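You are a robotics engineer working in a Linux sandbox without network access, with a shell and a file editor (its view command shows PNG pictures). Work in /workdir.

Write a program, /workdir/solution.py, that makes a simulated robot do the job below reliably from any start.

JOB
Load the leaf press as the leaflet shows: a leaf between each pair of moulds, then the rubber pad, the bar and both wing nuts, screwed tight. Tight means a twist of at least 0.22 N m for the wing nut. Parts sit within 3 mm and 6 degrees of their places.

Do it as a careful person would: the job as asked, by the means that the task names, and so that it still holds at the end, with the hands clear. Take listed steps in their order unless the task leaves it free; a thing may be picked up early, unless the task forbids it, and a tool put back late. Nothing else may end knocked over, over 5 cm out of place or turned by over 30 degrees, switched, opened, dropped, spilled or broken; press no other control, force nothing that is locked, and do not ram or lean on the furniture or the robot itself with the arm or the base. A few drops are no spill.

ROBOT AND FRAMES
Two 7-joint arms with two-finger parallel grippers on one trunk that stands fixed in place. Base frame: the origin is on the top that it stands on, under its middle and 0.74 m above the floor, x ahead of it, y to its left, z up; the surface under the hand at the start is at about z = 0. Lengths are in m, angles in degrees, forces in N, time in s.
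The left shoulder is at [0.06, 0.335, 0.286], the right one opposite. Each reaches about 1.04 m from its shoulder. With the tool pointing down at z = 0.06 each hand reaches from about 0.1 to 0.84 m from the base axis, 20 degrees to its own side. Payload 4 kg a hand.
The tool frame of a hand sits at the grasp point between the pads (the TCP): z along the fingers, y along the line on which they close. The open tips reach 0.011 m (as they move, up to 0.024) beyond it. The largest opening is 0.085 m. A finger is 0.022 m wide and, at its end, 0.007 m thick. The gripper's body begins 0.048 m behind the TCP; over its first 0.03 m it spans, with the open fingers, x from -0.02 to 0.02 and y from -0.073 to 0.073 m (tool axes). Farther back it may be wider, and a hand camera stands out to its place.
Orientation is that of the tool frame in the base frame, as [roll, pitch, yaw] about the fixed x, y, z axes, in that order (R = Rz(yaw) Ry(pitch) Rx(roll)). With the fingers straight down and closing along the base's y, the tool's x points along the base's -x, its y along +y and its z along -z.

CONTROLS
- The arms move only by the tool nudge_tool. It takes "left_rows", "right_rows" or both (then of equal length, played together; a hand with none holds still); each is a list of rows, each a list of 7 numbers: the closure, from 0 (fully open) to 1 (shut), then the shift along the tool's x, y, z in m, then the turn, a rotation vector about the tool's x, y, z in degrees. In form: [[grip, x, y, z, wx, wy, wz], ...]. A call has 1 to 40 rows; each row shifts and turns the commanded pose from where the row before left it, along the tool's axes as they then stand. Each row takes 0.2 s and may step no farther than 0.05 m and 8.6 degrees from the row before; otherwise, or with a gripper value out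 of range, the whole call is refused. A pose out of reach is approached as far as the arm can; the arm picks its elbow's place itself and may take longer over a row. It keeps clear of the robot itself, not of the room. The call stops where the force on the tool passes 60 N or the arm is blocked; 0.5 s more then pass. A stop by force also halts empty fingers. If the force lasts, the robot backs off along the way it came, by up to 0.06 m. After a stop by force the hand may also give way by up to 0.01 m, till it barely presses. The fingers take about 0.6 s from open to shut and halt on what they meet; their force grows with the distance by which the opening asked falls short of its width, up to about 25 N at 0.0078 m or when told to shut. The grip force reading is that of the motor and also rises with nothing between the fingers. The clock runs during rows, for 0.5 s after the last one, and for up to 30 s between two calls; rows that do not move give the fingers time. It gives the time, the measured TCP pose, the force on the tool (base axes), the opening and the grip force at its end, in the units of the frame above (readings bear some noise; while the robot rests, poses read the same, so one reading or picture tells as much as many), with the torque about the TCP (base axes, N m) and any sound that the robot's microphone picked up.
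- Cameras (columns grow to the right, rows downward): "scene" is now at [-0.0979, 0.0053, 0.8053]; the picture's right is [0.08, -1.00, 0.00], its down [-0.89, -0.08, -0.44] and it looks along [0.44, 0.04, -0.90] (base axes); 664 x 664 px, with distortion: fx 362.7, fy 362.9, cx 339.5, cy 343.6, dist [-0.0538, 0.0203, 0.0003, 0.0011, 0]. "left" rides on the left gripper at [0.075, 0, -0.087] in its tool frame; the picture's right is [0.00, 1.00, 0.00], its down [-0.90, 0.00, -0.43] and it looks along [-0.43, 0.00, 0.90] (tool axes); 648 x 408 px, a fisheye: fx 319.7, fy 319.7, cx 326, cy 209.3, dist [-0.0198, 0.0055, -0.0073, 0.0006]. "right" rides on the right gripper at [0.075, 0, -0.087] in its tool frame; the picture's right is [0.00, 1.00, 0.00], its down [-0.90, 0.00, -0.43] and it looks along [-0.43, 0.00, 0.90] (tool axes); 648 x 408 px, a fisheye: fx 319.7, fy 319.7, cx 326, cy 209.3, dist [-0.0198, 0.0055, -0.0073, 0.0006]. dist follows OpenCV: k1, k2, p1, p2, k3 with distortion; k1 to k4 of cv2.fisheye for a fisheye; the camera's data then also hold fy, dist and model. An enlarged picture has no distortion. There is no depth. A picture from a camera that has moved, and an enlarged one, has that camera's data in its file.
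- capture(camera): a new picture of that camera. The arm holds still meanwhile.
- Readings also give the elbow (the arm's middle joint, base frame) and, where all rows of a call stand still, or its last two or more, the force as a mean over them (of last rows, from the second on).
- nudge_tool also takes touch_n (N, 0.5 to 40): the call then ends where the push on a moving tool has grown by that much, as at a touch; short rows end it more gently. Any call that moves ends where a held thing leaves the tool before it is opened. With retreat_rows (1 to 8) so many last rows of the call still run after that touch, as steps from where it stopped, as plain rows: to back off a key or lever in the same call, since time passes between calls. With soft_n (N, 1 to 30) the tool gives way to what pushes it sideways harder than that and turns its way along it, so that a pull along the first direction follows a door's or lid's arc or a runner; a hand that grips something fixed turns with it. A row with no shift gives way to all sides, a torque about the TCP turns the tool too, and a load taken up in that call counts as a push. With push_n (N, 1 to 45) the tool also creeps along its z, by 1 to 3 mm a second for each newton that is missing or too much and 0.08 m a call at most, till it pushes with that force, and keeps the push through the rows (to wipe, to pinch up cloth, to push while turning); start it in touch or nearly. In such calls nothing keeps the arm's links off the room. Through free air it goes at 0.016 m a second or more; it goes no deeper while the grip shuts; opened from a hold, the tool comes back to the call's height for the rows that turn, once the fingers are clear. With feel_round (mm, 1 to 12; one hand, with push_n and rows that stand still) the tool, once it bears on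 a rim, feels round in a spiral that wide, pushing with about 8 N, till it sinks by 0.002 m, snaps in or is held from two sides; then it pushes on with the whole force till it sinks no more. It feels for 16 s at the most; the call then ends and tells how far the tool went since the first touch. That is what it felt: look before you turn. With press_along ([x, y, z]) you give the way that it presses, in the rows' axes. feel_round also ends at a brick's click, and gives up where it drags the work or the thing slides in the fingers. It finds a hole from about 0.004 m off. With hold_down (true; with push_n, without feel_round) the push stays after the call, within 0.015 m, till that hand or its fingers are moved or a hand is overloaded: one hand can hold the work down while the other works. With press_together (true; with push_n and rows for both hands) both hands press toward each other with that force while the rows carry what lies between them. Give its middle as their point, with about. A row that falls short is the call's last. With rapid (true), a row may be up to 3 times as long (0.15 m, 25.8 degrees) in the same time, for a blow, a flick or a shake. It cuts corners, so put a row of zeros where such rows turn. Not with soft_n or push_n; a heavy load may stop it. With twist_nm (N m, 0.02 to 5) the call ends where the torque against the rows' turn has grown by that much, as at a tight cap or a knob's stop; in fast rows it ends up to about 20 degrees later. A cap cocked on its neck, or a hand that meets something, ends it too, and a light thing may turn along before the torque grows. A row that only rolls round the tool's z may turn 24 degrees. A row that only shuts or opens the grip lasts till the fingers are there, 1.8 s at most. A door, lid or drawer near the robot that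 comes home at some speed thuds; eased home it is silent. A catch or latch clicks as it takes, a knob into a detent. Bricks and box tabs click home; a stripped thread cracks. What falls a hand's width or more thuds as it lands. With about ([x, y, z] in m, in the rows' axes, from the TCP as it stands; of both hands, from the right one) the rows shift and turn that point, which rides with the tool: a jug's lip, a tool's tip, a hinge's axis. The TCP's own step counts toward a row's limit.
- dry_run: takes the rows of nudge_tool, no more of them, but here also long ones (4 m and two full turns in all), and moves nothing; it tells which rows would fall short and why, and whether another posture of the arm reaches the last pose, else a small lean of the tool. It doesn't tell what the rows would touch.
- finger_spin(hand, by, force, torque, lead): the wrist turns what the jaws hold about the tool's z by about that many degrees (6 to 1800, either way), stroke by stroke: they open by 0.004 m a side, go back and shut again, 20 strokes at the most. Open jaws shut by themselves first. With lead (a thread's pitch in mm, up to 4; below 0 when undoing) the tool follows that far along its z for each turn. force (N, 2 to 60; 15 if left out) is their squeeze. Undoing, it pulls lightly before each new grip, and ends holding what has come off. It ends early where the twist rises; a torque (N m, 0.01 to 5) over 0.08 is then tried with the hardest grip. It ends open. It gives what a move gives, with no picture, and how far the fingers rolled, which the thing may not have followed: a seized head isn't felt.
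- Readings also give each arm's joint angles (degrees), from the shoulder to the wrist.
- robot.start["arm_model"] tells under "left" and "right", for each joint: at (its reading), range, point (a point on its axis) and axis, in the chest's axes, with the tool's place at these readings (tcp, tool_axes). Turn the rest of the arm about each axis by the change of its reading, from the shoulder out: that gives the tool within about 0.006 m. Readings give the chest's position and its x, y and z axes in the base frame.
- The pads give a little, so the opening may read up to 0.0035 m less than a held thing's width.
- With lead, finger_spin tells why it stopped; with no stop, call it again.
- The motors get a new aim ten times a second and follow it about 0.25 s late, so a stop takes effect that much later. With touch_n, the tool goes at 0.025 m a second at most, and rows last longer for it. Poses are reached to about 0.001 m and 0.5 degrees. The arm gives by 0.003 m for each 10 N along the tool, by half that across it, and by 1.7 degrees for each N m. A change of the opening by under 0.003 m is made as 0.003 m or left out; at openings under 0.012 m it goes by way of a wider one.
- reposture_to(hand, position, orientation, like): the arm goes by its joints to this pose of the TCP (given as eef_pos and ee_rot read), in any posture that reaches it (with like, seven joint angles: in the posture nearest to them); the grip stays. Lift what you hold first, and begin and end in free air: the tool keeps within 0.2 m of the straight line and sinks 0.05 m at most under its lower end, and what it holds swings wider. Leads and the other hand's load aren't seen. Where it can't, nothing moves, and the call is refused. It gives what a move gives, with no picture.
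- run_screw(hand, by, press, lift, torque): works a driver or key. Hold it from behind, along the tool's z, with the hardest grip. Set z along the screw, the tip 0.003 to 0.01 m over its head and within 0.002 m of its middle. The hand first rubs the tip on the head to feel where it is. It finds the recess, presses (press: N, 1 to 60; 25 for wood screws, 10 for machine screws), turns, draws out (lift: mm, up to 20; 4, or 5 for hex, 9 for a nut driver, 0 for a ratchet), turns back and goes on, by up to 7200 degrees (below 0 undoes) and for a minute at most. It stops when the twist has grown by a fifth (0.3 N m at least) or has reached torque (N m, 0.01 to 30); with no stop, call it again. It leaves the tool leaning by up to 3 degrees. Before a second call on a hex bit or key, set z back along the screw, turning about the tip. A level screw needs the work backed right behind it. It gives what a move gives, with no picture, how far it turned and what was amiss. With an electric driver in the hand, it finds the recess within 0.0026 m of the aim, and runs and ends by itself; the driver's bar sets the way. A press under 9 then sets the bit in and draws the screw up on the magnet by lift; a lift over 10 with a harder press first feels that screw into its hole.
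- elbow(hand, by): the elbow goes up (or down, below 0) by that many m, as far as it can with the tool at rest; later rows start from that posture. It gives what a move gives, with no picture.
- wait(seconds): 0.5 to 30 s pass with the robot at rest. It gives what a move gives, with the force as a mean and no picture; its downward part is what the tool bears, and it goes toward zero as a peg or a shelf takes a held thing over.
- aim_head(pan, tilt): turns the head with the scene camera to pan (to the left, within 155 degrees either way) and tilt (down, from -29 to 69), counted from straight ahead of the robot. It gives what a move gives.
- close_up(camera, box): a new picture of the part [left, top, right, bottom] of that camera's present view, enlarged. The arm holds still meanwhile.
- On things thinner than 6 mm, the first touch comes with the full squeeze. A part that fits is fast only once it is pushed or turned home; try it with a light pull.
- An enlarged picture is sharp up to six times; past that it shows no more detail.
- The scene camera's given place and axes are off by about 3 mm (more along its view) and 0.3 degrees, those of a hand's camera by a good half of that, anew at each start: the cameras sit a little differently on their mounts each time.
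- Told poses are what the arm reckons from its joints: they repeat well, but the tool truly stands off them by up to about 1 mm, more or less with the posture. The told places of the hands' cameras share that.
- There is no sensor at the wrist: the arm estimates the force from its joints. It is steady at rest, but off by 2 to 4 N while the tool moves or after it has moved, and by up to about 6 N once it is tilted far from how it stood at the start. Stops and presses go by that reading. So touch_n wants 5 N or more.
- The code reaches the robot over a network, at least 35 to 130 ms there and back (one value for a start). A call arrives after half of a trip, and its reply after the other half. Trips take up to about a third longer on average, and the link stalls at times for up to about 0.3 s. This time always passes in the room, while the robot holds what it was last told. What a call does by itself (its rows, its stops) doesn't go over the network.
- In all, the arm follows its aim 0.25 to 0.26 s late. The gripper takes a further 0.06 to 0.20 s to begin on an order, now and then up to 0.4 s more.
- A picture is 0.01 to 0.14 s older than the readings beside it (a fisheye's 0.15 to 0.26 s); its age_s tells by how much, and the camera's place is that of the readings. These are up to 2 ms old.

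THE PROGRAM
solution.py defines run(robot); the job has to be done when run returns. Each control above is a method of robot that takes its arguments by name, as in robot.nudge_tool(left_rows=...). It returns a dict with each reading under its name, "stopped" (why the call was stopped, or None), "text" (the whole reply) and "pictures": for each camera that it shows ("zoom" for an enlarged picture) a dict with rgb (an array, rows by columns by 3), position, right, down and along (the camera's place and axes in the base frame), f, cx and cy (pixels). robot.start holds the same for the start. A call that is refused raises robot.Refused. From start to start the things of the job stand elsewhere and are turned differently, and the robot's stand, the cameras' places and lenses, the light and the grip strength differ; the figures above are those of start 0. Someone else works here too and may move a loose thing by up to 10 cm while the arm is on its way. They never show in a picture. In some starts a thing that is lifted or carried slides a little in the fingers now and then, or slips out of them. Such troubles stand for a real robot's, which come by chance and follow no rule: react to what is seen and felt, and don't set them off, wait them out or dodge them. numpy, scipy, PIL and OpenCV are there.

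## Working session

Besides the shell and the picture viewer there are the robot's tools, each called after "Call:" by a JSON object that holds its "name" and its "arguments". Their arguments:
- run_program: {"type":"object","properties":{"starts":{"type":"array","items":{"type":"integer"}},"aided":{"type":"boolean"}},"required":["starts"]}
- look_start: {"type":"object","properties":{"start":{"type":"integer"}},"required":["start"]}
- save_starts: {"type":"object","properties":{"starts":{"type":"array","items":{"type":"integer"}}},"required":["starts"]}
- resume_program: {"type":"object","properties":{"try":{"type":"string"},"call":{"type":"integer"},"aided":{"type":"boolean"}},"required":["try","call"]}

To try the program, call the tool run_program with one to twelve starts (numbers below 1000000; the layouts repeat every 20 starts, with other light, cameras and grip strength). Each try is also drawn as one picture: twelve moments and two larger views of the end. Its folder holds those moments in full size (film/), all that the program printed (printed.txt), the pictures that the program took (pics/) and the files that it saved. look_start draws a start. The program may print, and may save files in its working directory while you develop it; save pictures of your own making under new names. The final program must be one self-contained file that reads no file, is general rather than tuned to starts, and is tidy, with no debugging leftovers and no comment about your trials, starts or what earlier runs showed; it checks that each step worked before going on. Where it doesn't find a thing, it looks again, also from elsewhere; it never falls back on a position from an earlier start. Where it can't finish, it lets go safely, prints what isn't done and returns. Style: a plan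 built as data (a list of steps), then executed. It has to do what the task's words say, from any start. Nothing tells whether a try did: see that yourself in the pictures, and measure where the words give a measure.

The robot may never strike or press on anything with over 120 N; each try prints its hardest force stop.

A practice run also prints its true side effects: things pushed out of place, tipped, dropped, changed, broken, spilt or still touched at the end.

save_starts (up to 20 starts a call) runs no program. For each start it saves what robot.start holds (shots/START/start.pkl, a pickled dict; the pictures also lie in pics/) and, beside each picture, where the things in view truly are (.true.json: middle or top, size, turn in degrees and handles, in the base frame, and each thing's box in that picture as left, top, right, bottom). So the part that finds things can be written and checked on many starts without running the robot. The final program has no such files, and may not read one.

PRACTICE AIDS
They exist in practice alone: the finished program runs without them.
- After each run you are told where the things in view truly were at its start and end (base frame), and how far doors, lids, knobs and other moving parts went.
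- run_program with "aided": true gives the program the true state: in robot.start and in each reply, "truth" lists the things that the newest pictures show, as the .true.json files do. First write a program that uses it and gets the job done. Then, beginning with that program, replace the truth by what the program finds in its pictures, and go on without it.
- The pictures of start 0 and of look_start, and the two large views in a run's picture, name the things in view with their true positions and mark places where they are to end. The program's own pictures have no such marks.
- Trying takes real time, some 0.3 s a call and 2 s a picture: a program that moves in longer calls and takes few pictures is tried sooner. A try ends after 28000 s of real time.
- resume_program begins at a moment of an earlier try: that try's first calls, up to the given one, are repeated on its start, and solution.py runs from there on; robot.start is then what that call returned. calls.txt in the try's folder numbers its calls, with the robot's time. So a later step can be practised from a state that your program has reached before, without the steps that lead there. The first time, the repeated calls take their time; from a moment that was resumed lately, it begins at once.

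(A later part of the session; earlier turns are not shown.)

```bash
cd /workdir && cat dev/src/g_bench.py dev/src/h_handling.py
```

```text
# ---------------------------------------------------------------- knowing the bench

class Bench:
    """The robot at its bench: what lies where, and how to move and look round it."""

    def __init__(self, robot):
        self.link = Link(robot)
        self.arms = [Arm(self.link, side) for side in ("left", "right")]
        self.press = self.leaflet = self.hold = None
        self.loose, self.placed, self.misses = [], [], []

    def parts(self, kind):
        return [part for part in self.loose if part.kind is kind]

    def missing(self, kind):
        return kind.count - sum(part.kind is kind for part in self.placed)

    def record(self, kind, frame):
        self.placed.append(Part(kind, frame))
        return self.placed[-1]

    def placed_at(self, kind, frame):
        return min((part for part in self.placed if part.kind is kind),
                   key=lambda part: gap_between(part.frame, frame))

    def things(self, but=None):
        """All solids that stand on the table."""
        fixed = [(self.press, solid) for solid in PRESS_SOLIDS + ROOM_SOLIDS] + [(self.leaflet, LEAFLET_SOLID)]
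        return fixed + [solid for part in self.loose + self.placed if part is not but for solid in part.solids]

    def obstacles(self, but=None):
        return Obstacles(self.things(but) + [(np.eye(4), solid) for solid in (TABLE_TOP, *ROBOT_SOLIDS)])

    def free_spots(self, part, count=2):
        """Clear places on the table, handy for the arms and near a part."""
        others, balls = Obstacles(self.things(but=part)), np.array([[0, 0, 0.003, part.kind.length / 2]])
        spots = [pose(x, side * y) for x in np.arange(0.3, 0.52, 0.03) for y in np.arange(0.18, 0.48, 0.03)
                 for side in (1, -1)]
        spots.sort(key=lambda spot: gap_between(spot, part.frame) + 2 * abs(spot[0, 3] - 0.38)
                   + 5 * max(0.0, 0.06 - others.gaps([spot], balls).min()))
        return spots[:count]

    def other(self, arm):
        return self.arms[arm is self.arms[0]]

    # Moving

    def travel(self, arm, goal, alone=True):
        """Take a hand, with what it holds, to a pose in free air."""
        if alone:
            self.park(self.other(arm))
        balls = hand_balls(round(max(arm.opening, WIDEST * (1 - arm.closure)), 3))
        if self.hold and self.hold.arm is arm:
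            balls = np.vstack([balls, part_balls(self.hold.kind, self.hold.frame)])
        if arm.move(*route(arm.reach, arm.tool, goal, self.obstacles(), balls)):
            note("  stopped:", self.link.readings["stopped"])
            raise Trouble(f"the {arm.side} hand was stopped on its way")
        arm.settle()
        if np.linalg.norm(arm.tool[:3, 3] - goal[:3, 3]) > 0.01:
            raise Trouble(f"the {arm.side} hand fell short")

    def park(self, arm):
        if np.linalg.norm(arm.tool[:3, 3] - arm.parking[:3, 3]) > 0.02:
            self.travel(arm, arm.parking, alone=False)
            if abs(arm.reading("joint angles")[2]) > 10:
                arm.reposture(arm.parking)
        if arm.closure:
            arm.set_opening(WIDEST)
            arm.settle()

    # Looking

    def look_at(self, point, distance, radius=None):
        """A view of a point from the hand that gets there most easily."""
        obstacles = self.obstacles()
        options = [(arm, arm.viewpoint(point, distance, yaw, lean))
                   for arm in self.arms for lean in (10, -10) for yaw in range(0, 360, 30)]
        costs = [crossing(arm, point) + strain(arm, tool, obstacles, WIDEST) for arm, tool in options]
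        if min(costs) == np.inf:
            raise Trouble("no hand can get there to look")
        arm, tool = options[np.argmin(costs)]
        arm.closure = 0.0
        self.travel(arm, tool)
        return arm.look(point, radius) if radius else arm.look()

    def get_ready(self):
        """Calibrate the hands' cameras, measure the press and find the parts."""
        for arm in self.arms:
            arm.reposture(arm.parking)
            arm.calibrate()
        for pan, tilt in ((0, 62), (25, 55), (-25, 55)):
            self.link.call("aim_head", pan=pan, tilt=tilt)
            scene = View(self.link.picture("scene"))
            self.press = find_press(scene)
            self.leaflet = None if self.press is None else find_leaflet(scene, self.press)
            if self.leaflet is not None:
                break
        else:
            raise Trouble("the press and its leaflet are not to be seen")
        arm, views = self.arms[0], []
        for y in (0.095, -0.095):
            point = moved(self.press, [0, y, PLATE_TOP])
            self.travel(arm, arm.viewpoint(point, 0.21, 180 - 40 * np.sign(y)))
            views.append(arm.look(point, 0.085))
        for reach in (12 * MM, 6 * MM):
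            self.press, _ = fit(PRESS_SHAPE, self.press, views, FLAT, reach, stiffness=0.001)
        self.press, support = best_fit(PRESS_SHAPE, around(self.press, 1.5 * MM, 4 * MM), views, FLAT)
        note("  press", fmt(self.press), "%.2f" % support)
        if support < 0.5:
            raise Trouble("the press could not be measured")
        self.survey()

    def survey(self):
        """Find all loose parts anew, with the arms out of the way."""
        for arm in self.arms:
            self.park(arm)
        scene = View(self.link.picture("scene"))
        leaflet = find_leaflet(scene, self.press)
        self.leaflet = self.leaflet if leaflet is None else leaflet
        screen = scene.hidden_by = [(self.leaflet, LEAFLET_SOLID)]

        def enlarge(point, radius):
            box = box_round(scene.picture, scene.project(point), radius / np.linalg.norm(point - scene.eye))
            return View(self.link.picture("scene", box), hidden_by=screen)

        sides = [(arm, self.press @ pose(y=arm.outward * 0.28)) for arm in self.arms]
        zooms = [(enlarge(zone[:3, 3], 0.35), zone) for _, zone in sides]
        looks = [(arm.look(hidden_by=screen), zone) for arm, zone in sides]
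        self.loose = []
        for kind in (LOWER, UPPER, LEAF, RACK, PAD, BAR):
            self.gather(kind, [(scene, self.press)] if kind in (PAD, BAR) else zooms + looks)
        self.gather_nuts(zooms, enlarge)
        for kind in (LOWER, UPPER, LEAF, RACK, PAD, BAR, NUT): note("  " + kind.name, *[fmt(p.frame) for p in self.parts(kind)]) if self.missing(kind) else 0  #dbg

    def keep(self, kind, hits):
        """Add the likeliest of these (score, frame) to the loose parts, as far as any are missing."""
        known = [part for part in self.placed + self.loose if part.kind is kind]
        hits = [(score - 0.15 * sum(miss.kind is kind and gap_between(miss.frame, frame) < 0.02
                                    for miss in self.misses), frame)
                for score, frame in hits if all(gap_between(part.frame, frame) > 0.03 for part in known)]
        self.loose += [Part(kind, frame) for score, frame in distinct(kind, hits)[:kind.count - len(known)]
                       if score > 0.4]

    def gather(self, kind, sightings):
        if self.missing(kind):
            self.keep(kind, [hit for view, zone in sightings for hit in find_parts(kind, view, zone, (0.3, 0.34))])

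    def gather_nuts(self, sightings, enlarge):
        known = self.things() + [(arm.tool, solid) for arm in self.arms for solid in hand_solids(arm.opening)]
        found = [speck for view, zone in sightings for speck in specks(view, zone, (0.3, 0.34), known)]
        for _, place in sorted(found, key=lambda speck: -speck[0])[:8]:
            if len(self.parts(NUT)) < self.missing(NUT):
                frame, support = find_nut(enlarge(place, 0.06), place)
                note("  speck", place / MM, fmt(frame), "%.2f" % support)
                self.keep(NUT, [(support, frame)] if support > 0.62 else [])

    def search(self, kind):
        """The loose parts of a kind; if none is known, the hands look round the table for one."""
        lookouts = [pose(x, side * y) for y in (0.2, 0.42, 0.0) for x in (0.2, 0.44) for side in (1, -1)][:-1]
        for zone in lookouts:
            if self.parts(kind):
                break
            try:
                view = self.look_at(zone[:3, 3], 0.34)
            except Trouble:
                continue
            view.hidden_by.append((self.leaflet, LEAFLET_SOLID))
            if kind is NUT:
                self.gather_nuts([(view, zone)], lambda point, radius: self.look_at(point, 0.2, radius))
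            else:
                self.gather(kind, [(view, zone)])
        if not self.parts(kind):
            raise Trouble(f"no {kind.name} is to be found")
        return self.parts(kind)
# ---------------------------------------------------------------- taking and putting down

@dataclass(eq=False)
class Hold:
    """A part in a hand. Its frame is in the tool's axes; `origin` is where it was taken from."""
    arm: Arm
    kind: Kind
    frame: np.ndarray
    grip: Grip
    origin: np.ndarray

    @property
    def part(self):
        return Part(self.kind, self.arm.tool @ self.frame)

    @property
    def firm(self):
        return self.arm.opening > 0.55 * self.grip.width and self.arm.reading("grip_force") > 8

    def tool_for(self, place):
        return place @ inverse(self.frame)

    def check(self):
        if not self.firm or abs(self.arm.opening - self.grip.width) > 4.5 * MM:
            note("  opening", self.arm.opening, self.arm.reading("grip_force"))
            raise Trouble(f"the {self.kind.name} is not held as it should be")

    def slides(self):
        """Where the part may have slid to in the fingers, the likeliest first."""
        pivot = self.arm.tool @ pose(z=tip_reach(self.grip.width) - 5 * MM)
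        steps = np.array([0, 3, -3, 6, -6, 10, -10]) * MM
        slides = sorted(itertools.product(steps, repeat=3), key=np.linalg.norm)[:98]
        return [pivot @ pose(x=x, z=z, pitch=np.degrees(2 * dip / self.kind.length)) @ inverse(pivot) @ self.part.frame
                for x, z, dip in slides]

    def measure(self, *views):
        """See how the part sits in the fingers now."""
        self.check()
        swivel = np.vstack([LEVEL, [0, 0, 0, *self.arm.tool[:3, 1]]])
        frame, support = best_fit(self.kind.shape, self.slides(), views, swivel, 2.5 * MM)
        level, level_support = fit(self.kind.shape, self.part.frame, views, LEVEL, 2.5 * MM)
        note("  in hand", fmt(inverse(self.part.frame) @ frame), turn_between(self.part.frame, frame), "%.2f" % support, fmt(inverse(self.part.frame) @ level), "%.2f" % level_support)
        if support < 0.6:
            raise Trouble(f"the {self.kind.name} cannot be made out in the fingers")
        self.frame = inverse(self.arm.tool) @ (level if level_support > support - 0.03 else frame)


def choose(bench, parts, places):
    """The cheapest way to bring one of the parts to one of the places, or None."""
    transfers = [best_transfer(bench.arms, part, places, bench.obstacles(but=part)) for part in parts]
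    return min(filter(None, transfers), key=lambda transfer: transfer.cost, default=None)


def sight(bench, part, view, spreads):
    """Correct a loose part's frame by a view from close by."""
    starts = around(part.frame, *spreads)
    if spreads:
        starts.insert(0, fit(part.kind.shape, part.frame, [view], FLAT, 10 * MM, stiffness=0.002)[0])
    frame, support = best_fit(part.kind.shape, starts, [view], FLAT, 3 * MM)
    note("  sighted", fmt(inverse(part.frame) @ frame), "%.2f" % support)
    if support < 0.6:
        bench.misses.append(part)
        raise Trouble(f"the {part.kind.name} is no longer where it was")
    part.frame = frame


def inspect(bench, part):
    """Look at a loose part from close by, to see how it lies."""
    view = bench.look_at(part.middle, 0.15 + part.kind.length / 2, 0.03 + part.kind.length / 2)
    if part.kind is NUT:
        part.frame = find_nut(view, part.middle)[0]
    sight(bench, part, view, () if part.kind is NUT else (3 * MM, 7 * MM))
    return part


def take(bench, transfer):
    """Pick a part up, looking on the way that it is still there."""
    arm, part, grip = transfer.arm, transfer.part, transfer.grip
    note(" ", arm.side, "grip %.0f lean %.0f cost %.1f" % (grip.width / MM, tilt_of(transfer.pick @ DOWN), transfer.cost), fmt(part.frame))
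    small = part.kind.length < 0.1

    def look():
        return arm.look(part.middle, part.kind.length / 2 + 0.03) if small else arm.look()

    arm.closure = 1 - grip.opening / WIDEST
    bench.travel(arm, raised(transfer.pick, 0.06 if small else 0.12))
    sight(bench, part, look(), (3 * MM, 7 * MM))
    arm.steer(raised(transfer.pick, 0.025))
    arm.move(transfer.pick, pace=0.004, touch_n=8)
    if arm.tool[2, 3] - transfer.pick[2, 3] > 2.5 * MM:
        raise Trouble(f"the fingers met something on the way to the {part.kind.name}")
    arm.settle()
    sight(bench, part, look(), ())
    if gap_between(arm.tool, transfer.pick) > 3 * MM:
        raise Trouble(f"the {part.kind.name} has been moved")
    arm.set_opening(grip.width - 0.012)
    hold = bench.hold = Hold(arm, part.kind, inverse(arm.tool) @ part.frame, grip, part.frame)
    hold.frame[1, 3] = inverse(grip.tool)[1, 3]
    bench.loose.remove(part)
    hold.check()
    arm.rise(0.035)
    hold.check()
    return hold


def let_go(bench):
    hold, bench.hold = bench.hold, None
    hold.arm.set_opening(hold.arm.opening + hold.grip.leeway)
    hold.arm.rise(0.06)


def put_down(bench, place):
    """Set the held part on the table, by touch."""
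    hold = bench.hold
    goal = hold.tool_for(place)
    bench.travel(hold.arm, raised(goal, 0.035))
    hold.arm.steer(raised(goal, 0.02))
    hold.arm.move(raised(goal, 0 if hold.kind is LEAF else -3 * MM), pace=2 * MM, touch_n=7)
    note("  put down", (hold.arm.tool - goal)[:3, 3] / MM)
    part = Part(hold.kind, place)
    let_go(bench)
    bench.loose.append(part)
    return part


def drag(bench, leaf, goal):
    """Slide a leaf along under the shut finger tips."""
    obstacles = bench.obstacles(but=leaf)
    touches = [pose(z=LEAF.height, yaw=yaw) @ DOWN @ pose(z=-tip_reach(0)) for yaw in range(0, 360, 90)]
    arm, touch, cost = min(
        ((arm, touch, crossing(arm, leaf.middle)
          + sum(strain(arm, raised(end @ touch, 4 * MM), obstacles, 0.0) for end in (leaf.frame, goal)))
         for arm in bench.arms for touch in touches), key=lambda option: option[2])
    if cost == np.inf:
        raise Trouble("no finger can get at the leaf")
    arm.closure = 1.0
    bench.travel(arm, raised(leaf.frame @ touch, 0.04))
    arm.steer(raised(leaf.frame @ touch, 7 * MM))
    arm.move(raised(leaf.frame @ touch, -3 * MM), pace=MM, touch_n=6)
    arm.press_down(6, arm.still(3) + arm.rows_through([goal @ inverse(leaf.frame) @ arm.tool], 1.5 * MM))
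    arm.rise(0.06)
    arm.set_opening(0.04)
    arm.settle()
    leaf.frame = goal
    return arm


def turned_every_way(spots, attitude):
    return [(spot @ pose(yaw=yaw) @ attitude, 0.0) for spot in spots for yaw in range(0, 360, 30)]


def either_way(frame):
    return [(frame @ pose(yaw=flip), 0.0) for flip in (0, 180)]


def handier(bench, part, places):
    """A transfer that lays a part down where it can be taken to one of the places with ease."""
    obstacles = bench.obstacles(but=part)
    attitude = pose(yaw=-yaw_of(part.frame)) @ pose(*-part.frame[:2, 3]) @ part.frame
    onward = [best_transfer(bench.arms, Part(part.kind, spot), places, obstacles)
              for spot, _ in turned_every_way(bench.free_spots(part, 1), attitude)]
    return choose(bench, [part], [(leg.part.frame, leg.cost) for leg in onward if leg and leg.cost < AWKWARD])


def fetch(bench, parts, places):
    """Pick up one of the parts; returns the hold and that of the places which suits the grip.

    If no grip serves well at both ends, a part is first laid down again more handily.
    """
    transfer = choose(bench, parts, places)
    if not transfer or transfer.cost > AWKWARD:
        shift = next(filter(None, (handier(bench, part, places) for part in parts)), None)
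        if shift and (not transfer or shift.cost < transfer.cost):
            take(bench, shift)
            transfer = choose(bench, [inspect(bench, put_down(bench, shift.place))], places)
    if not transfer:
        raise Trouble(f"no {parts[0].kind.name} lies where it can be gripped")
    return take(bench, transfer), transfer.place


def present(bench, place, height):
    """Bring the held part over a place and measure it there; returns the view."""
    hold = bench.hold
    bench.travel(hold.arm, raised(hold.tool_for(place), height))
    view = hold.arm.look(raised(place, 0.6 * height)[:3, 3], hold.kind.length / 2 + 0.04)
    hold.measure(view)
    view.hidden_by += hold.part.solids
    return view


def lower(arm, goal, force=10):
    """Go down to a pose by touch, feeling for the way in if need be; tells whether it is reached."""
    arm.move(raised(goal, -3 * MM), pace=1.5 * MM, touch_n=force - 1)
    note("  lowered", bool(arm.link.readings["stopped"]), (arm.tool - goal)[:3, 3] / MM, arm.reading("ft_force"))
    if arm.tool[2, 3] - goal[2, 3] > 2.2 * MM:
        arm.press_down(force, arm.still(2), feel_round=4)
        note("  felt", arm.link.readings["stopped"], (arm.tool - goal)[:3, 3] / MM, arm.reading("ft_force"))
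    return arm.tool[2, 3] - goal[2, 3] <= 2.2 * MM


def clear_hands(bench):
    """Put back anything that is still held, and park both hands."""
    hold = bench.hold = bench.hold if bench.hold and bench.hold.firm else None
    for arm in bench.arms:
        if not (hold and hold.arm is arm):
            arm.set_opening(min(arm.opening + 4 * MM, WIDEST))
        arm.rise(max(0.16 - arm.tool[2, 3], 0.0))
    if hold:
        put_down(bench, hold.origin)
    if bench.leaflet is not None:
        for arm in bench.arms:
            bench.park(arm)


def recover(bench):
    clear_hands(bench)
    if bench.leaflet is not None:
        bench.survey()
```

```bash
cd /workdir && cat dev/src/i_steps.py dev/src/j_plan.py; cat dev/rec.py dev/resume.py dev/dbg.py dev/build.sh dev/v.py dev/calls.py dev/ed.py
```

```text
# ---------------------------------------------------------------- loading the press

def insert(bench, place, free, aim=lambda view: np.eye(4)):
    """Lower the held part into its place, which begins to bind `free` above it, and let go.

    `aim` corrects the place by a view of it. Returns the corrected place.
    """
    hold = bench.hold
    for _ in range(3):
        target = aim(present(bench, place, free + 0.04)) @ place
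        goal = hold.tool_for(target)
        hold.arm.steer(raised(goal, free + 3 * MM))
        if lower(hold.arm, goal):
            hold.check()
            let_go(bench)
            return target
        hold.arm.rise(0.03)
    raise Trouble(f"the {hold.kind.name} does not go into its place")


def confirm(bench, kind, place, views, freedom=FREE, highest=2.7 * MM, farthest=2.6 * MM):
    """Check by a view that a part sits in its place, and record it."""
    frame, support = best_fit(kind.shape, around(place, 1.5 * MM, 4 * MM), views, freedom)
    error = inverse(place) @ frame
    corner = moved(error, np.c_[rectangle(kind.length, kind.width), np.zeros(4)])[:, 2].max()
    note("  placed", fmt(error), "corner %.1f" % (corner / MM), "%.2f" % support)
    if support < 0.55 or gap_between(place, frame) > farthest or abs(yaw_of(error)) > 5 or corner > highest:
        raise Trouble(f"the {kind.name} does not sit in its place")
    return bench.record(kind, pose(*frame[:2, 3], place[2, 3], yaw_of(frame)))


def aim_at(mould):
    """A function that tells from a view how far a lower mould stands from where it is expected."""
    def aim(view):
        frame, support = fit(LOWER.shape, mould.frame, [view], FLAT, 2.5 * MM)
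        note("  mould", fmt(inverse(mould.frame) @ frame), "%.2f" % support)
        return frame @ inverse(mould.frame) if support > 0.6 else np.eye(4)
    return aim


def seat_lower_mould(bench, seat):
    hold, place = fetch(bench, bench.search(LOWER), either_way(bench.press @ pose(y=seat, z=PLATE_TOP)))
    insert(bench, place, 4 * MM)
    return confirm(bench, LOWER, place, [hold.arm.look(place[:3, 3], 0.075)])


def centre_leaf(bench, mould, arm):
    """See how the leaf lies on a mould, and slide it into the pocket if it is not there."""
    for _ in range(4):
        view = arm.look(mould.middle, 0.06)
        pocket = raised(aim_at(mould)(view) @ mould.frame, POCKET_FLOOR - PLATE_TOP)
        found = [frame for _, frame in find_parts(LEAF, view, pocket, 0.035, rest=0.0)]
        frame, support = best_fit(LEAF.shape, found + around(pocket, 3 * MM), [view.greens()], FLAT)
        turn = wrapped(yaw_of(frame) - yaw_of(pocket), 180)
        note("  leaf", fmt(inverse(pocket) @ frame), "%.2f" % support)
        if support < 0.55:
            raise Trouble("the leaf is not on its mould")
        if gap_between(pocket, frame) < 1.7 * MM and abs(turn) < 3.5:
            return bench.record(LEAF, frame)
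        arm = drag(bench, Part(LEAF, frame), pose(*pocket[:3, 3], yaw=yaw_of(frame) - turn))
    raise Trouble("the leaf does not stay in its pocket")


def lay_leaf(bench, seat):
    """The fingers reach under the leaf, so it is let go just over the mould."""
    mould = bench.placed_at(LOWER, bench.press @ pose(y=seat))
    places = [(frame @ pose(z=0.0185 + 0.016 * abs(np.sin(np.radians(roll))), roll=roll), abs(roll) / 10)
              for frame, _ in either_way(mould.frame) for roll in (0, 4, -4, 7, -7)]
    hold, place = fetch(bench, bench.search(LEAF), places)
    arm, correction = hold.arm, aim_at(mould)(present(bench, place, 0.04))
    goal = hold.tool_for(correction @ place)
    arm.move(raised(goal, 0.006), pace=0.015)
    if not arm.move(goal, pace=1.5 * MM, touch_n=6):
        arm.steer(goal)
    note("  lowered", (arm.tool - goal)[:3, 3] / MM, arm.reading("ft_force"))
    hold.check()
    let_go(bench)
    return centre_leaf(bench, mould, arm)


def cap_with_upper_mould(bench, seat):
    mould = bench.placed_at(LOWER, bench.press @ pose(y=seat))
    hold, place = fetch(bench, bench.search(UPPER), either_way(raised(mould.frame, LOWER.height)))
    place = insert(bench, place, 8 * MM, aim_at(mould))
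    return confirm(bench, UPPER, place, [hold.arm.look(place[:3, 3], 0.075)], highest=4.5 * MM)


def thread_strip(bench, kind, height):
    """Lay the pad or the bar over both studs, with the other hand watching one end."""
    hold, place = fetch(bench, bench.search(kind), either_way(bench.press @ pose(z=height, yaw=90)))
    arm, helper = hold.arm, bench.other(hold.arm)
    over = raised(place, STUD_TOP - height)
    stud = moved(bench.press, [0, helper.outward * STUD_Y[0], STUD_TOP])
    bench.travel(arm, raised(hold.tool_for(over), 0.015))
    bench.travel(helper, pose(0.02, helper.outward * 0.1, 0.05) @ pose(*stud, yaw=180) @ DOWN, alone=False)

    def watch():
        arm.settle()
        hold.measure(arm.look(), helper.look(stud - [0, 0, 0.01], 0.07))
        return moved(hold.part.frame, [[y, 0, 0] for y in STUD_Y])[:, 2].max()

    for attempt in range(4):
        watch()
        start = hold.tool_for(over)
        arm.steer(raised(start, 3 * MM), span=STUD_Y[0])
        wiggle = np.tile(circle((1 + 0.5 * attempt) * MM, corners=6), (3, 1))
        depths = np.linspace(1, 6, len(wiggle)) * MM
        arm.move(*[pose(*shift, -depth) @ start for shift, depth in zip(wiggle, depths)], raised(start, -0.01),
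                 pace=3 * MM, touch_n=15)
        if watch() < STUD_TOP - 4.5 * MM:
            break
        arm.rise(0.025)
    else:
        raise Trouble(f"the {kind.name} does not go over both studs")
    goal = raised(arm.tool, height - hold.part.frame[2, 3])
    if not any(lower(arm, goal, force) for force in (14, 18, 24)):
        raise Trouble(f"the {kind.name} sticks on the studs")
    let_go(bench)
    views = arm.look(), helper.look(stud - [0, 0, 0.03], 0.07)
    bench.park(helper)
    return confirm(bench, kind, place, views, LEVEL, 4.5 * MM, 4 * MM)


# ---------------------------------------------------------------- the wing nuts

def set_nut(bench, stud):
    """Put a nut over a stud, after standing it up if it lies on its side."""
    nut = inspect(bench, min(bench.search(NUT), key=lambda part: part.fallen))
    if nut.fallen:
        _, spot = fetch(bench, [nut], turned_every_way(bench.free_spots(nut), np.eye(4)))
        nut = inspect(bench, put_down(bench, spot))
        if nut.fallen:
            raise Trouble("the wing nut does not stay standing")
    _, place = fetch(bench, [nut], turned_every_way([bench.press @ pose(y=stud, z=THREAD_START)], np.eye(4)))
    return bench.record(NUT, insert(bench, place, STUD_TOP - THREAD_START))


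class Winder:
    """A hand that turns a nut on its stud by half turns, taking a fresh grip for each."""
    OPEN, SHUT = 0.05, 0.005
    TIGHT = 0.5  # N m: over twice the twist asked for, as the reading is noisy
    PRIED = HUB_WIDTH + 3 * MM  # about that twist also forces the shut fingers this far apart

    def __init__(self, bench, stud):
        self.bench, self.idle_torques = bench, []
        self.nut = bench.placed_at(NUT, bench.press @ pose(y=stud))
        self.axis = bench.press @ pose(y=stud, z=NUT_SEAT + 5.5 * MM + tip_reach(HUB_WIDTH)) @ DOWN
        self.arm = arm = min(bench.arms, key=lambda arm: crossing(arm, self.axis[:3, 3])
                             + strain(arm, self.at(0, arm), bench.obstacles(but=self.nut), self.OPEN))
        arm.closure = 1 - self.OPEN / WIDEST
        bench.travel(arm, raised(self.at(self.twist), 0.045))
        self.sight()
        self.axis[:2, 3] = self.nut.frame[:2, 3]
        arm.steer(raised(self.at(self.twist), 0.03))
        arm.move(self.at(self.twist), pace=0.004, touch_n=10)
        if arm.tool[2, 3] - self.axis[2, 3] > 2.5 * MM:
            raise Trouble("the fingers met something on the way to the wing nut")

    def at(self, twist, arm=None):
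        reach = (arm or self.arm).reach
        return reach.tool([*reach.stance(self.axis)[:5], twist])

    @property
    def twist(self):
        """The wrist's twist at which the fingers meet the flats of the hub."""
        return wrapped(self.arm.reach.stance(self.nut.frame @ pose(yaw=HUB_TURN) @ DOWN)[5] + 45, 180) - 45

    def sight(self, freedom=FLAT):
        starts = [self.nut.frame @ pose(yaw=yaw) for yaw in sorted(range(-84, 96, 12), key=abs)]
        frame, support = best_fit(NUT.shape, starts, [self.arm.look(self.nut.middle, 0.04)], freedom)
        note("  nut on stud", fmt(frame), fmt(inverse(self.nut.frame) @ frame), "%.2f" % support)
        if support < 0.5 or gap_between(frame, self.axis) > 3 * MM:
            self.bench.placed.remove(self.nut)
            raise Trouble("the wing nut is not on its stud")
        self.nut.frame = frame

    def grip(self):
        """Go back with open fingers and take hold of the hub; returns how far the wrist can turn."""
        arm, twist = self.arm, self.twist
        arm.set_opening(self.OPEN)
        if arm.play(arm.roll(twist - arm.reach.stance(arm.tool)[5])):
            raise Trouble("the fingers caught on the wing nut")
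        arm.steer(self.at(twist))
        self.idle_torques.append(arm.reading("torque")[2])
        arm.set_opening(self.SHUT)
        if not HUB_WIDTH - 3 * MM < arm.opening < HUB_WIDTH + 9 * MM:
            raise Trouble("the fingers do not close on the nut's hub")
        return 90 - twist

    def turn(self, angle, pace=12, **options):
        """Turn clockwise, following the thread down; tells whether the nut resists hard."""
        arm, before = self.arm, self.arm.reach.stance(self.arm.tool)[5]
        stopped = arm.play(arm.roll(angle, pace, THREAD_PITCH * angle / 360), **options)
        turned = arm.reach.stance(arm.tool)[5] - before
        note("  turned %.0f" % turned, bool(stopped), fmt(arm.tool), arm.reading("ft_force"), "%.2f" % (arm.reading("torque")[2] - np.median(self.idle_torques)), arm.opening)
        height = max(self.nut.frame[2, 3] - THREAD_PITCH * turned / 360, NUT_SEAT)
        self.nut.frame = pose(*self.axis[:2, 3], height, yaw_of(arm.tool @ DOWN) - HUB_TURN)
        return bool(stopped) or self.loaded

    @property
    def loaded(self):
        twist = self.arm.reading("torque")[2] - np.median(self.idle_torques)
        return twist > self.TIGHT or self.arm.opening > self.PRIED

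    def withstands(self):
        """Lean on the nut a degree or so at a time; tells whether it bears the twist at rest."""
        for _ in range(8):
            if self.loaded:
                self.arm.settle()
                if self.loaded:
                    return True
            self.turn(1.3)
        return False

    def leave(self):
        self.arm.set_opening(self.OPEN)
        self.arm.rise(0.045)


def run_nut_down(bench, stud):
    """Catch the thread and run the nut down to just over the bar, so that the bar stays level."""
    winder = Winder(bench, stud)
    while winder.nut.frame[2, 3] > NUT_SEAT + 2 * MM:
        catching = winder.nut.frame[2, 3] > THREAD_START - THREAD_PITCH
        if winder.turn(winder.grip(), **({"push_n": 5} if catching else {"twist_nm": winder.TIGHT})):
            break
    caught = winder.arm.move(raised(winder.arm.tool, 6 * MM), pace=MM, touch_n=8)
    winder.leave()
    if not caught:
        winder.nut.frame[2, 3] = THREAD_START
        raise Trouble("the wing nut does not run on the thread")
    return winder.nut


def tighten_nut(bench, stud):
    """Turn until the nut withstands the twist, and again from a fresh grip."""
    winder, proofs = Winder(bench, stud), 0
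    for _ in range(20):
        angle = winder.grip() - 20
        count = int(angle / 40) + 1
        resists = any(winder.turn(angle / count, 8, twist_nm=winder.TIGHT) for _ in range(count))
        proofs = proofs + 1 if resists and winder.withstands() else 0
        if proofs == 2:
            break
    else:
        raise Trouble("the wing nut does not come tight")
    winder.leave()
    winder.sight(LEVEL)
    if winder.nut.frame[2, 3] > NUT_SEAT + 3.5 * MM:
        raise Trouble("the wing nut has stuck above the bar")
    return winder.nut
# ---------------------------------------------------------------- the plan

@dataclass(frozen=True)
class Step:
    """Its action returns the part that it has put in place, if any."""
    name: str
    action: object
    arguments: tuple = ()


SEATS = list(enumerate(SEAT_Y, 1))
STUD_SIDES = list(zip(("left", "right"), STUD_Y))
PLAN = [
    Step("look over the bench", Bench.get_ready),
    *[Step(f"seat lower mould {n}", seat_lower_mould, (y,)) for n, y in SEATS],
    *[Step(f"lay leaf {n}", lay_leaf, (y,)) for n, y in SEATS],
    *[Step(f"put on upper mould {n}", cap_with_upper_mould, (y,)) for n, y in SEATS],
    Step("put on the rubber pad", thread_strip, (PAD, PAD_SEAT)),
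    Step("put on the bar", thread_strip, (BAR, BAR_SEAT)),
    *[Step(f"{verb} the {side} wing nut", action, (y,)) for side, y in STUD_SIDES
      for verb, action in (("put on", set_nut), ("run down", run_nut_down))],
    *[Step(f"tighten the {side} wing nut", tighten_nut, (y,)) for side, y in STUD_SIDES],
    Step("make sure that the left wing nut is still tight", tighten_nut, STUD_Y[:1]),
]
ATTEMPTS = 4


def pending(bench, results):
    """The steps that are not done, or whose part has since left its place."""
    return [step for step in PLAN if step not in results or results[step] not in (None, *bench.placed)]


def execute(bench, results, failures):
    """Work through the plan, taking stock anew after any trouble."""
    attempts, troubled = Counter(), False
    while steps := pending(bench, results):
        step = steps[0]
        if attempts[step] == ATTEMPTS:
            break
        try:
            if troubled:
                recover(bench)
            else:
                note(step.name)
                results[step] = step.action(bench, *step.arguments)
                save(bench)  #dbg
            troubled = False
        except failures as trouble:
            print(f"{step.name}: {trouble}")
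            attempts[step] += 1
            troubled = True


def run(robot):
    bench, results, failures = Bench(robot), {}, (Trouble, robot.Refused)
    execute(bench, results, failures)
    try:
        clear_hands(bench)
    except failures as trouble:
        print(f"clearing the hands: {trouble}")
    undone = [step.name for step in pending(bench, results)]
    print("Not done: " + "; ".join(undone) if undone else "The press is loaded and both wing nuts are tight.")
import pickle, traceback
np.set_printoptions(precision=2,suppress=True,linewidth=170)
def fmt(F): return '[%.1f %.1f %.1f | %.1f t%.1f]'%(*(F[:3,3]*1000),yaw_of(F),tilt_of(F))
KINDS={k.name:k for k in (LOWER,UPPER,LEAF,PAD,BAR,RACK,NUT)}
STATES={}
def save(bench):
    STATES[REC[0].n]=([a.mount for a in bench.arms],bench.press,bench.leaflet,[(p.kind.name,p.frame.copy()) for p in bench.loose],[(p.kind.name,p.frame.copy()) for p in bench.placed],[a.closure for a in bench.arms])
    pickle.dump(STATES,open('states.pkl','wb'))
class Recorder:
    def __init__(s,robot):
        s.robot=robot; s.start=robot.start; s.Refused=robot.Refused; s.n=0; s.f=open('rec.pkl','wb'); s.dump(dict(robot.start))
    def dump(s,o): pickle.dump(o,s.f); s.f.flush()
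    def __getattr__(s,name):
        def call(**k):
            s.n+=1
            try: o=getattr(s.robot,name)(**k)
            except s.Refused as e: s.dump((name,k,str(e))); raise
            s.dump((name,k,dict(o)))
            for l in o['text'].split('\n'):
                if 'sound' in l or 'heard' in l: note('  SOUND',l)
            return o
        return call
_print=print; REC=[None]
def note(*a):
    with open('log.txt','a') as f: _print('%3d'%(REC[0].n if REC[0] else 0),*a,file=f)
def print(*a): note('!!',*a); _print(*a)
_run=run
def run(robot):
    REC[0]=Recorder(robot)
    try: _run(REC[0])
    except Exception: note(traceback.format_exc()); _print(traceback.format_exc()[-300:])
def resumed(robot,first,state):
    old=pickle.load(open(f'/workdir/runs/{first}/rec.pkl','rb')); new=dict(robot.start); new.pop('pictures',None)
    robot.start={**old,**new}
    bench=Bench(robot); m,bench.press,bench.leaflet,loose,placed=state[:5]
    for a,x in zip(bench.arms,m): a.mount=x; a.closure=float(np.clip(1-a.opening/WIDEST,0,1))
    bench.loose=[Part(KINDS[n],f) for n,f in loose]; bench.placed=[Part(KINDS[n],f) for n,f in placed]
    return bench
def run_from(robot,first,state,name,last=None,troubled=False):
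    bench=resumed(robot,first,state); names=[s.name for s in PLAN]; failures=(Trouble,robot.Refused)
    if last: del PLAN[names.index(last)+1:]
    results={}
    for step in PLAN[:names.index(name)]:
        kind={seat_lower_mould:LOWER,lay_leaf:LEAF,cap_with_upper_mould:UPPER,set_nut:NUT,run_nut_down:NUT,tighten_nut:NUT}.get(step.action)
        results[step]=bench.placed_at(kind,bench.press@pose(y=step.arguments[0])) if kind else None
    execute(bench,results,failures); clear_hands(bench); print('left:',len(pending(bench,results)))
def state_of(run,n): return pickle.load(open(f'/workdir/runs/{run}/states.pkl','rb'))[n]
import sys,pickle,glob,json,time
sys.path.insert(0,'/workdir/dev')
from mont import mont
for _f in sorted(glob.glob('/workdir/dev/src/*.py')): exec(compile(open(_f).read(),_f,'exec'))
np.set_printoptions(precision=2,suppress=True,linewidth=170)
STARTS=[0,1,2,3,5,7,9,10,15,17,18,19]
def data(s): return pickle.load(open(f'/workdir/runs/005_start{s}/data.pkl','rb'))
def start(s): return pickle.load(open(f'/workdir/shots/{s}/start.pkl','rb'))
def loadpic(f):
    f=f.replace('.png','').replace('.json',''); d=json.load(open(f+'.json')); d['rgb']=np.ascontiguousarray(cv2.imread(f+'.png')[...,::-1]); return d
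def tool(st,h):
    r=st[h+'_ee_rot']; return pose(*st[h+'_eef_pos'],yaw=r[2],pitch=r[1],roll=r[0])
def draw(view,items,scale=1,gamma=True):
    im=view.rgb[...,::-1]
    if gamma: im=255*(im/255)**(np.log(0.55)/np.log(np.clip(np.median(im)/255,0.05,0.9)))
    im=cv2.resize(np.ascontiguousarray(im).astype(np.uint8),None,fx=scale,fy=scale,interpolation=cv2.INTER_CUBIC)
    for shape,frame in items:
        p,t,w=shape.outline(frame,view.eye,view.hidden_by)
        if len(p)==0: continue
        for u in (view.project(moved(frame,p))+0.5)*scale-0.5:
            x,y=int(round(u[0])),int(round(u[1]))
            if 0<=x<im.shape[1] and 0<=y<im.shape[0]: im[y,x]=(255,0,255) 
    return im
def note(*a): print(*a)
def save(b): pass
def fmt(F): return '[%.1f %.1f %.1f | %.1f t%.1f]'%(*(F[:3,3]*1000),yaw_of(F),tilt_of(F))
def tune(make, P, free, items, iters=5, width=0.8*MM, verbose=True):
    """items: list of [views, frame, freedom]; refine shape params (dict, mm) jointly"""
    P=dict(P)
    for it in range(iters):
        S=make(**P); D=[]
        for k in free:
            for e in (0.002,-0.002):
                S2=make(**{**P,k:P[k]+e})
                if len(S2.points)==len(S.points): break
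            D.append((S2.points-S.points)/e)
        A=np.eye(len(free))*1e-3; b=np.zeros(len(free)); ss=n=0
        for item in items:
            views,F,fr=item
            F,sup=fit(S,F,views,fr,reach=width*1.5); item[1]=F
            Js,Ks,E,W=[],[],[],[]
            for v in views:
                p,t,w=S.outline(F,v.eye,v.hidden_by)
                from scipy.spatial import cKDTree
                idx=cKDTree(np.c_[S.points,S.tangents*1e-3]).query(np.c_[p,t*1e-3])[1]
                px,ac,off,cl,sh,sc=edge_offsets(v,moved(F,p),t@F[:3,:3].T,width)
                Js.append(np.einsum('knj,nj->nk',[v.project(moved(nudged(F,1e-5*k),p))-px for k in fr],ac)/1e-5)
                Ks.append(np.einsum('knj,nj->nk',[v.project(moved(F,p+0.01*d[idx]))-px for d in D],ac)/0.01)
                E.append(off); W.append(w*sh*cl/(1+(off/max(0.5*width*sc,0.7))**2))
            J,K,E,W=np.vstack(Js),np.vstack(Ks),np.hstack(E),np.sqrt(np.hstack(W))
            J=J*W[:,None];K=K*W[:,None];E=E*W
            Kp=K-J@np.linalg.lstsq(J,K,rcond=None)[0]
            A+=Kp.T@Kp; b+=Kp.T@E; ss+=E@E; n+=W@W
        st=np.linalg.solve(A,b)
        for k,d in zip(free,st): P[k]+=float(np.clip(d,-1,1))
        if verbose and it in (0,iters-1): print('rms px %.3f'%np.sqrt(ss/n),{k:round(P[k],2) for k in free})
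    return P
def hand_views(s, tags):
    D=data(s); M={}
    for l in D['log']:
        if l['tag']=='fingers':
            T=tool(l['st'],l['hand']); F,sup=fit(PADS,T,[View(l['pic'],T@MOUNT)],SHIFT,reach=5*MM,stiffness=0.001)
            F,sup=fit(PADS,F,[View(l['pic'],T@MOUNT)],SHIFT); assert sup>0.8,(s,sup)
            M[l['hand']]=inverse(F)@T@MOUNT
    out=[]
    for l in D['log']:
        if l['tag'] in tags:
            if l['hand']=='scene': out.append((View(l['pic']),None,l))
            else:
                T=tool(l['st'],l['hand']); out.append((View(l['pic'],T@M[l['hand']]),T,l))
    return out,D['truth']
def nearest(truth,name,p):
    return min((t for t in truth if t['name']==name),key=lambda t:np.hypot(*(np.array(t['centre'][:2])-p[:2])))
def log(run): return pickle.load(open(f'/workdir/runs/{run}/log.pkl','rb'))
def lview(l): return View(l['pic'],l['frame'],[] if l['tool'] is None else [(l['tool'],s) for s in hand_solids(l['opening'])])
NAME={LOWER:'lower mould',UPPER:'upper mould',LEAF:'leaf blank',PAD:'rubber pad',BAR:'press bar',NUT:'wing nut'}
def things(s):
    out=[]
    for c in ('scene','left','right'):
        for t in json.load(open(f'/workdir/shots/{s}/pics/000_{c}.true.json'))['things']:
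            if not any(t['centre']==o['centre'] for o in out): out.append(t)
    return out
def true_parts(T):
    P=[]
    for k,n in NAME.items():
        for t in T:
            if t['name']==n:
                F=pose(*t['centre'][:2],k.rest,yaw=t['yaw']+(90 if k.count==4 else 0))
                P.append(Part(k,F@NUT_ON_SIDE if t['tilt']>45 else F))
    L=[p.frame for p in P if p.kind is LEAF]
    if L: P.append(Part(RACK,pose(*np.mean([F[:2,3] for F in L],0),yaw=yaw_of(L[0])+90)))
    return P
class Rec:
    def __init__(s,run):
        s.calls=[]; f=open(f'/workdir/runs/{run}/rec.pkl','rb')
        try:
            while True: s.calls.append(pickle.load(f))
        except EOFError: pass
        s.start=s.calls[0]; s.M={}
        for i,c in enumerate(s.calls[1:],1):
            if c[0]=='close_up' and c[1]['box']==[166,200,486,400] and c[1]['camera'] not in s.M:
                v=View(c[2]['pictures']['zoom'],MOUNT); p,_=fit(PADS,np.eye(4),[v],SHIFT,reach=5*MM,stiffness=0.001); p,_=fit(PADS,p,[v],SHIFT); s.M[c[1]['camera']]=inverse(p)@MOUNT
    def state(s,n):
        st=dict(s.start)
        for c in s.calls[1:n+1]:
            if isinstance(c[2],dict): st.update(c[2])
        return st
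    def pics(s): return [i for i,c in enumerate(s.calls) if i and c[0] in('capture','close_up')]
    def tool(s,n,h): return tool(s.state(n),h)
    def view(s,n):
        n=max(i for i in s.pics() if i<=n); name,k,o=s.calls[n]; h=k['camera']; p=o['pictures']['zoom' if name=='close_up' else h]
        if h=='scene': return View(p)
        st=s.state(n); T=tool(st,h); v=View(p,T@s.M.get(h,MOUNT),[(T,x) for x in hand_solids(st[h+'_opening'])]); v.tool=T; return v
#!/bin/bash
# usage: dev/build.sh [extra.py ...]   (no extras: final build, with the debug lines stripped)
cd /workdir
python3 - "$@" <<'P'
import glob,sys,re
parts=[open(f).read().strip('\n') for f in sorted(glob.glob('dev/src/*.py'))+sys.argv[1:]]
text='\n\n\n'.join(parts)+'\n'
if len(sys.argv)==1:
    text=''.join(l for l in text.splitlines(True) if not (l.strip().startswith('note(') or l.rstrip().endswith('#dbg')))
open('solution.py','w').write(text)
P
python3 -m py_compile solution.py && wc -l solution.py
exec(open('/workdir/dev/dbg.py').read())
R=Rec(sys.argv[1]); P=R.pics(); print(P)
sel=[int(a) for a in sys.argv[4:]] or P
mont([draw(R.view(n),[]) for n in sel],int(sys.argv[2]),scale=float(sys.argv[3]))
exec(open('/workdir/dev/dbg.py').read())
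R=Rec(sys.argv[1]); a,b=int(sys.argv[2]),int(sys.argv[3])
for i in range(a,min(b+1,len(R.calls))):
    n,k,o=R.calls[i]
    if isinstance(o,str): print(i,n,'REFUSED',o[:150]); continue
    h='left' if 'left_rows' in k or k.get('hand')=='left' or k.get('camera')=='left' else 'right' if 'right_rows' in k or k.get('hand')=='right' or k.get('camera')=='right' else h if 'h' in dir() else 'left'
    st=R.state(i); extra=''
    if n=='nudge_tool':
        T=R.tool(i-1,h)
        for r in k[h+'_rows']:
            S=np.eye(4); S[:3,3]=r[1:4]; S[:3,:3]=Rotation.from_rotvec(r[4:],degrees=True).as_matrix(); T=T@S
        extra='n%d g%.2f aim %s %s'%(len(k[h+'_rows']),r[0],fmt(T@DOWN),{x:y for x,y in k.items() if 'rows' not in x and x!='press_along'})
    print(i,n[:7],h[0],fmt(tool(st,h)@DOWN),'o%.1f'%(st[h+'_opening']*1e3),'gf%.0f'%st[h+'_grip_force'],st[h+'_ft_force'],'tz%.2f'%st[h+'_torque'][2],extra,(o.get('stopped') or '')[:60])
def edit(p,*pairs):
    p='/workdir/dev/src/'+p; s=open(p).read()
    for a,b in pairs:
        if isinstance(a,tuple):
            i=s.index(a[0]); a=s[i:s.index(a[1],i) if a[1] else None]
        assert a in s,a
        s=s.replace(a,b)
    open(p,'w').write(s)
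```

```bash
cd /workdir && sed -n '/put on the right wing nut/,$p' runs/021_start20/log.txt | cut -c1-220 | head -60; echo ------; sed -n '/put on the right wing nut/,$p' runs/021_start32/log.txt | cut -c1-220| head -40; echo ------;  sed -n '/put on the right wing nut/,$p' runs/021_start36/log.txt | cut -c1-220| head -50
```

```text
621 put on the right wing nut
630   sighted [0.0 0.0 -0.0 | -0.0 t0.0] 0.85
630   right grip 40 lean 45 cost 3.8 [430.8 -352.8 9.5 | 61.1 t90.0]
633   sighted [-1.3 0.0 -1.2 | -0.0 t0.9] 0.77
639   sighted [-0.2 0.0 -1.1 | -0.0 t0.0] 0.83
643   stopped: stopped in row 5 (right hand): the held thing left the tool; the commanded pose is now the measured one
643 !! put on the right wing nut: the right hand was stopped on its way
661   speck [ 461.99 -391.36   10.  ] [465.2 -386.7 0.0 | 47.0 t0.0] 0.37
662   speck [ 207.35 -494.26   10.  ] [198.6 -461.6 0.0 | -41.1 t0.0] 0.22
663   speck [ 125.86 -353.54   10.  ] [128.4 -361.9 9.5 | -57.7 t90.0] 0.38
664   speck [64.34 74.24 10.  ] [38.0 47.0 9.5 | -41.0 t90.0] 0.33
665   speck [91.54 17.34 10.  ] [84.1 37.8 9.5 | -1.2 t90.0] 0.31
666   speck [91.54 18.34 10.  ] [91.7 35.4 9.5 | -24.6 t90.0] 0.29
667   speck [209.57 575.76  10.  ] [224.1 582.6 9.5 | -129.0 t90.0] 0.26
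668   speck [100.42  53.37  10.  ] [71.8 37.9 9.5 | 1.3 t90.0] 0.43
668   rack [489.3 299.9 0.0 | 90.4 t0.0]
668   wing nut
668 put on the right wing nut
674   speck [380.  216.5  10. ] [338.7 204.1 9.5 | 71.1 t90.0] 0.48
679 !! put on the right wing nut: the right hand fell short
693   speck [ 461.99 -391.36   10.  ] [460.0 -374.2 9.5 | 23.9 t90.0] 0.36
694   speck [ 207.34 -491.26   10.  ] [220.9 -458.9 9.5 | -61.0 t90.0] 0.25
695   speck [ 125.86 -353.54   10.  ] [128.6 -362.3 9.5 | -58.0 t90.0] 0.37
696   speck [64.34 74.24 10.  ] [35.7 48.6 9.5 | -31.6 t90.0] 0.33
697   speck [91.54 17.34 10.  ] [84.0 37.9 9.5 | -1.0 t90.0] 0.32
698   speck [  62.88 -359.77   10.  ] [42.9 -382.2 9.5 | -80.6 t90.0] 0.26
699   speck [215.6  566.78  10.  ] [216.9 568.5 9.5 | 60.1 t90.0] 0.36
700   speck [100.42  53.37  10.  ] [71.1 37.9 9.5 | 1.3 t90.0] 0.43
700   rack [488.3 300.3 0.0 | 90.8 t0.0]
700   wing nut
700 put on the right wing nut
706   speck [380.  216.5  10. ] [340.3 207.1 9.5 | 63.7 t90.0] 0.46
713 !! put on the right wing nut: the right hand fell short
727   speck [ 461.99 -391.36   10.  ] [465.3 -386.8 0.0 | 47.4 t0.0] 0.36
728   speck [ 207.34 -491.26   10.  ] [221.5 -460.5 9.5 | -63.0 t90.0] 0.25
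729   speck [ 128.86 -353.53   10.  ] [128.7 -362.5 9.5 | -58.1 t90.0] 0.38
730   speck [64.34 74.24 10.  ] [35.7 49.0 9.5 | -33.9 t90.0] 0.30
731   speck [91.54 17.34 10.  ] [71.7 38.0 9.5 | 1.2 t90.0] 0.42
732   speck [  62.88 -359.77   10.  ] [89.4 -330.4 9.5 | 121.1 t90.0] 0.30
733   speck [212.58 572.77  10.  ] [227.4 582.0 9.5 | -124.7 t90.0] 0.26
734   speck [100.41  56.37  10.  ] [72.1 37.9 9.5 | 1.1 t90.0] 0.43
734   rack [489.5 300.1 0.0 | 90.2 t0.0]
734   wing nut
734 put on the right wing nut
740   speck [380.  216.5  10. ] [338.2 202.8 9.5 | 71.1 t90.0] 0.48
747 !! put on the right wing nut: the right hand fell short
755 !! Not done: put on the right wing nut; run down the right wing nut; tighten the left wing nut; tighten the right wing nut; make sure that the left wing nut is still tight
------
513 put on the right wing nut
522   sighted [-0.1 0.0 -0.0 | 0.0 t0.0] 0.91
522   right grip 40 lean 45 cost 4.1 [550.6 -250.6 9.5 | -83.1 t90.0]
525   sighted [0.2 0.0 1.4 | -0.0 t0.2] 0.92
531   sighted [0.3 0.0 -0.1 | 0.0 t0.3] 0.94
538   put down [-0.35 -0.2   1.04]
543 !! put on the right wing nut: the right hand fell short
551 !! put on the right wing nut: the right hand fell short
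559 !! put on the right wing nut: the right hand fell short
567 !! put on the right wing nut: the right hand fell short
575 !! clearing the hands: the right hand fell short
575 !! Not done: put on the right wing nut; run down the right wing nut; tighten the left wing nut; tighten the right wing nut; make sure that the left wing nut is still tight
------
557 put on the right wing nut
566   sighted [0.0 0.0 -0.0 | 0.0 t0.0] 0.91
566   right grip 40 lean 12 cost 5.9 [444.0 -237.8 9.5 | -66.7 t90.0]
569   sighted [0.6 0.0 1.4 | 0.0 t0.5] 0.94
573   sighted [0.1 0.0 0.1 | -0.0 t0.2] 0.96
580   put down [ 0.94 -0.3  -0.2 ]
586   sighted [-0.0 0.0 -0.0 | 0.0 t0.0] 0.93
586   right grip 40 lean 45 cost 2.9 [388.0 -358.0 9.5 | 1.4 t90.0]
589   sighted [-0.2 0.1 0.5 | 0.0 t0.1] 0.83
597   sighted [-0.1 0.0 -0.2 | 0.0 t0.1] 0.92
601   stopped: stopped in row 10 (right hand): the held thing left the tool; the commanded pose is now the measured one
601 !! put on the right wing nut: the right hand was stopped on its way
619   speck [ 393.67 -342.92   10.  ] [389.0 -354.1 9.5 | -168.2 t90.0] 0.46
620   speck [ 200.94 -582.32   10.  ] [209.3 -605.5 9.5 | 118.6 t90.0] 0.36
621   speck [ 129.66 -345.11   10.  ] [101.6 -330.5 9.5 | 122.6 t90.0] 0.38
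622   speck [ 213.21 -492.36   10.  ] [228.6 -458.5 9.5 | -62.4 t90.0] 0.27
623   speck [91.78 20.01 10.  ] [91.4 38.1 9.5 | -15.3 t90.0] 0.29
624   speck [67.98 83.09 10.  ] [61.1 72.9 9.5 | 137.8 t90.0] 0.13
625   speck [ 85.66 -18.97  10.  ] [85.0 -42.3 9.5 | 176.6 t90.0] 0.34
626   speck [380.1  121.13  10.  ] [353.3 84.3 0.0 | -167.9 t0.0] 0.38
626   rack [464.7 199.9 0.0 | 84.1 t0.0]
626   wing nut
626 put on the right wing nut
631 !! put on the right wing nut: the left hand fell short
645   speck [ 393.67 -342.92   10.  ] [389.1 -354.3 9.5 | -168.0 t90.0] 0.45
646   speck [ 200.94 -582.32   10.  ] [209.3 -605.5 9.5 | 118.6 t90.0] 0.36
647   speck [ 129.66 -345.11   10.  ] [100.7 -329.1 9.5 | 122.7 t90.0] 0.38
648   speck [ 213.21 -492.36   10.  ] [228.1 -457.3 9.5 | -61.3 t90.0] 0.27
649   speck [91.78 20.01 10.  ] [89.4 38.9 9.5 | -7.2 t90.0] 0.29
650   speck [67.98 83.09 10.  ] [59.7 73.9 9.5 | 134.8 t90.0] 0.14
651   speck [ 85.66 -18.97  10.  ] [85.9 -42.3 9.5 | 177.3 t90.0] 0.35
652   speck [380.1  121.13  10.  ] [371.0 104.7 9.5 | 6.0 t90.0] 0.37
652   rack [464.1 200.1 0.0 | 84.3 t0.0]
652   wing nut
652 put on the right wing nut
657 !! put on the right wing nut: the left hand fell short
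671   speck [ 393.67 -342.92   10.  ] [389.0 -354.2 9.5 | -168.2 t90.0] 0.46
672   speck [ 200.94 -582.32   10.  ] [208.8 -604.5 9.5 | 118.4 t90.0] 0.37
673   speck [ 129.66 -345.11   10.  ] [102.1 -331.2 9.5 | 122.6 t90.0] 0.39
674   speck [ 213.22 -489.36   10.  ] [227.8 -456.8 9.5 | -61.1 t90.0] 0.27
675   speck [91.78 20.01 10.  ] [87.3 39.1 9.5 | -4.4 t90.0] 0.30
676   speck [67.98 83.09 10.  ] [60.7 74.8 9.5 | 135.9 t90.0] 0.13
677   speck [ 85.66 -18.97  10.  ] [79.6 -43.3 9.5 | -170.7 t90.0] 0.36
678   speck [380.1  121.13  10.  ] [371.2 104.7 9.5 | 5.5 t90.0] 0.38
678   rack [464.2 199.8 0.0 | 84.2 t0.0]
678   wing nut
678 put on the right wing nut
683 !! put on the right wing nut: the left hand fell short
691 !! Not done: put on the right wing nut; run down the right wing nut; tighten the left wing nut; tighten the right wing nut; make sure that the left wing nut is still tight
```

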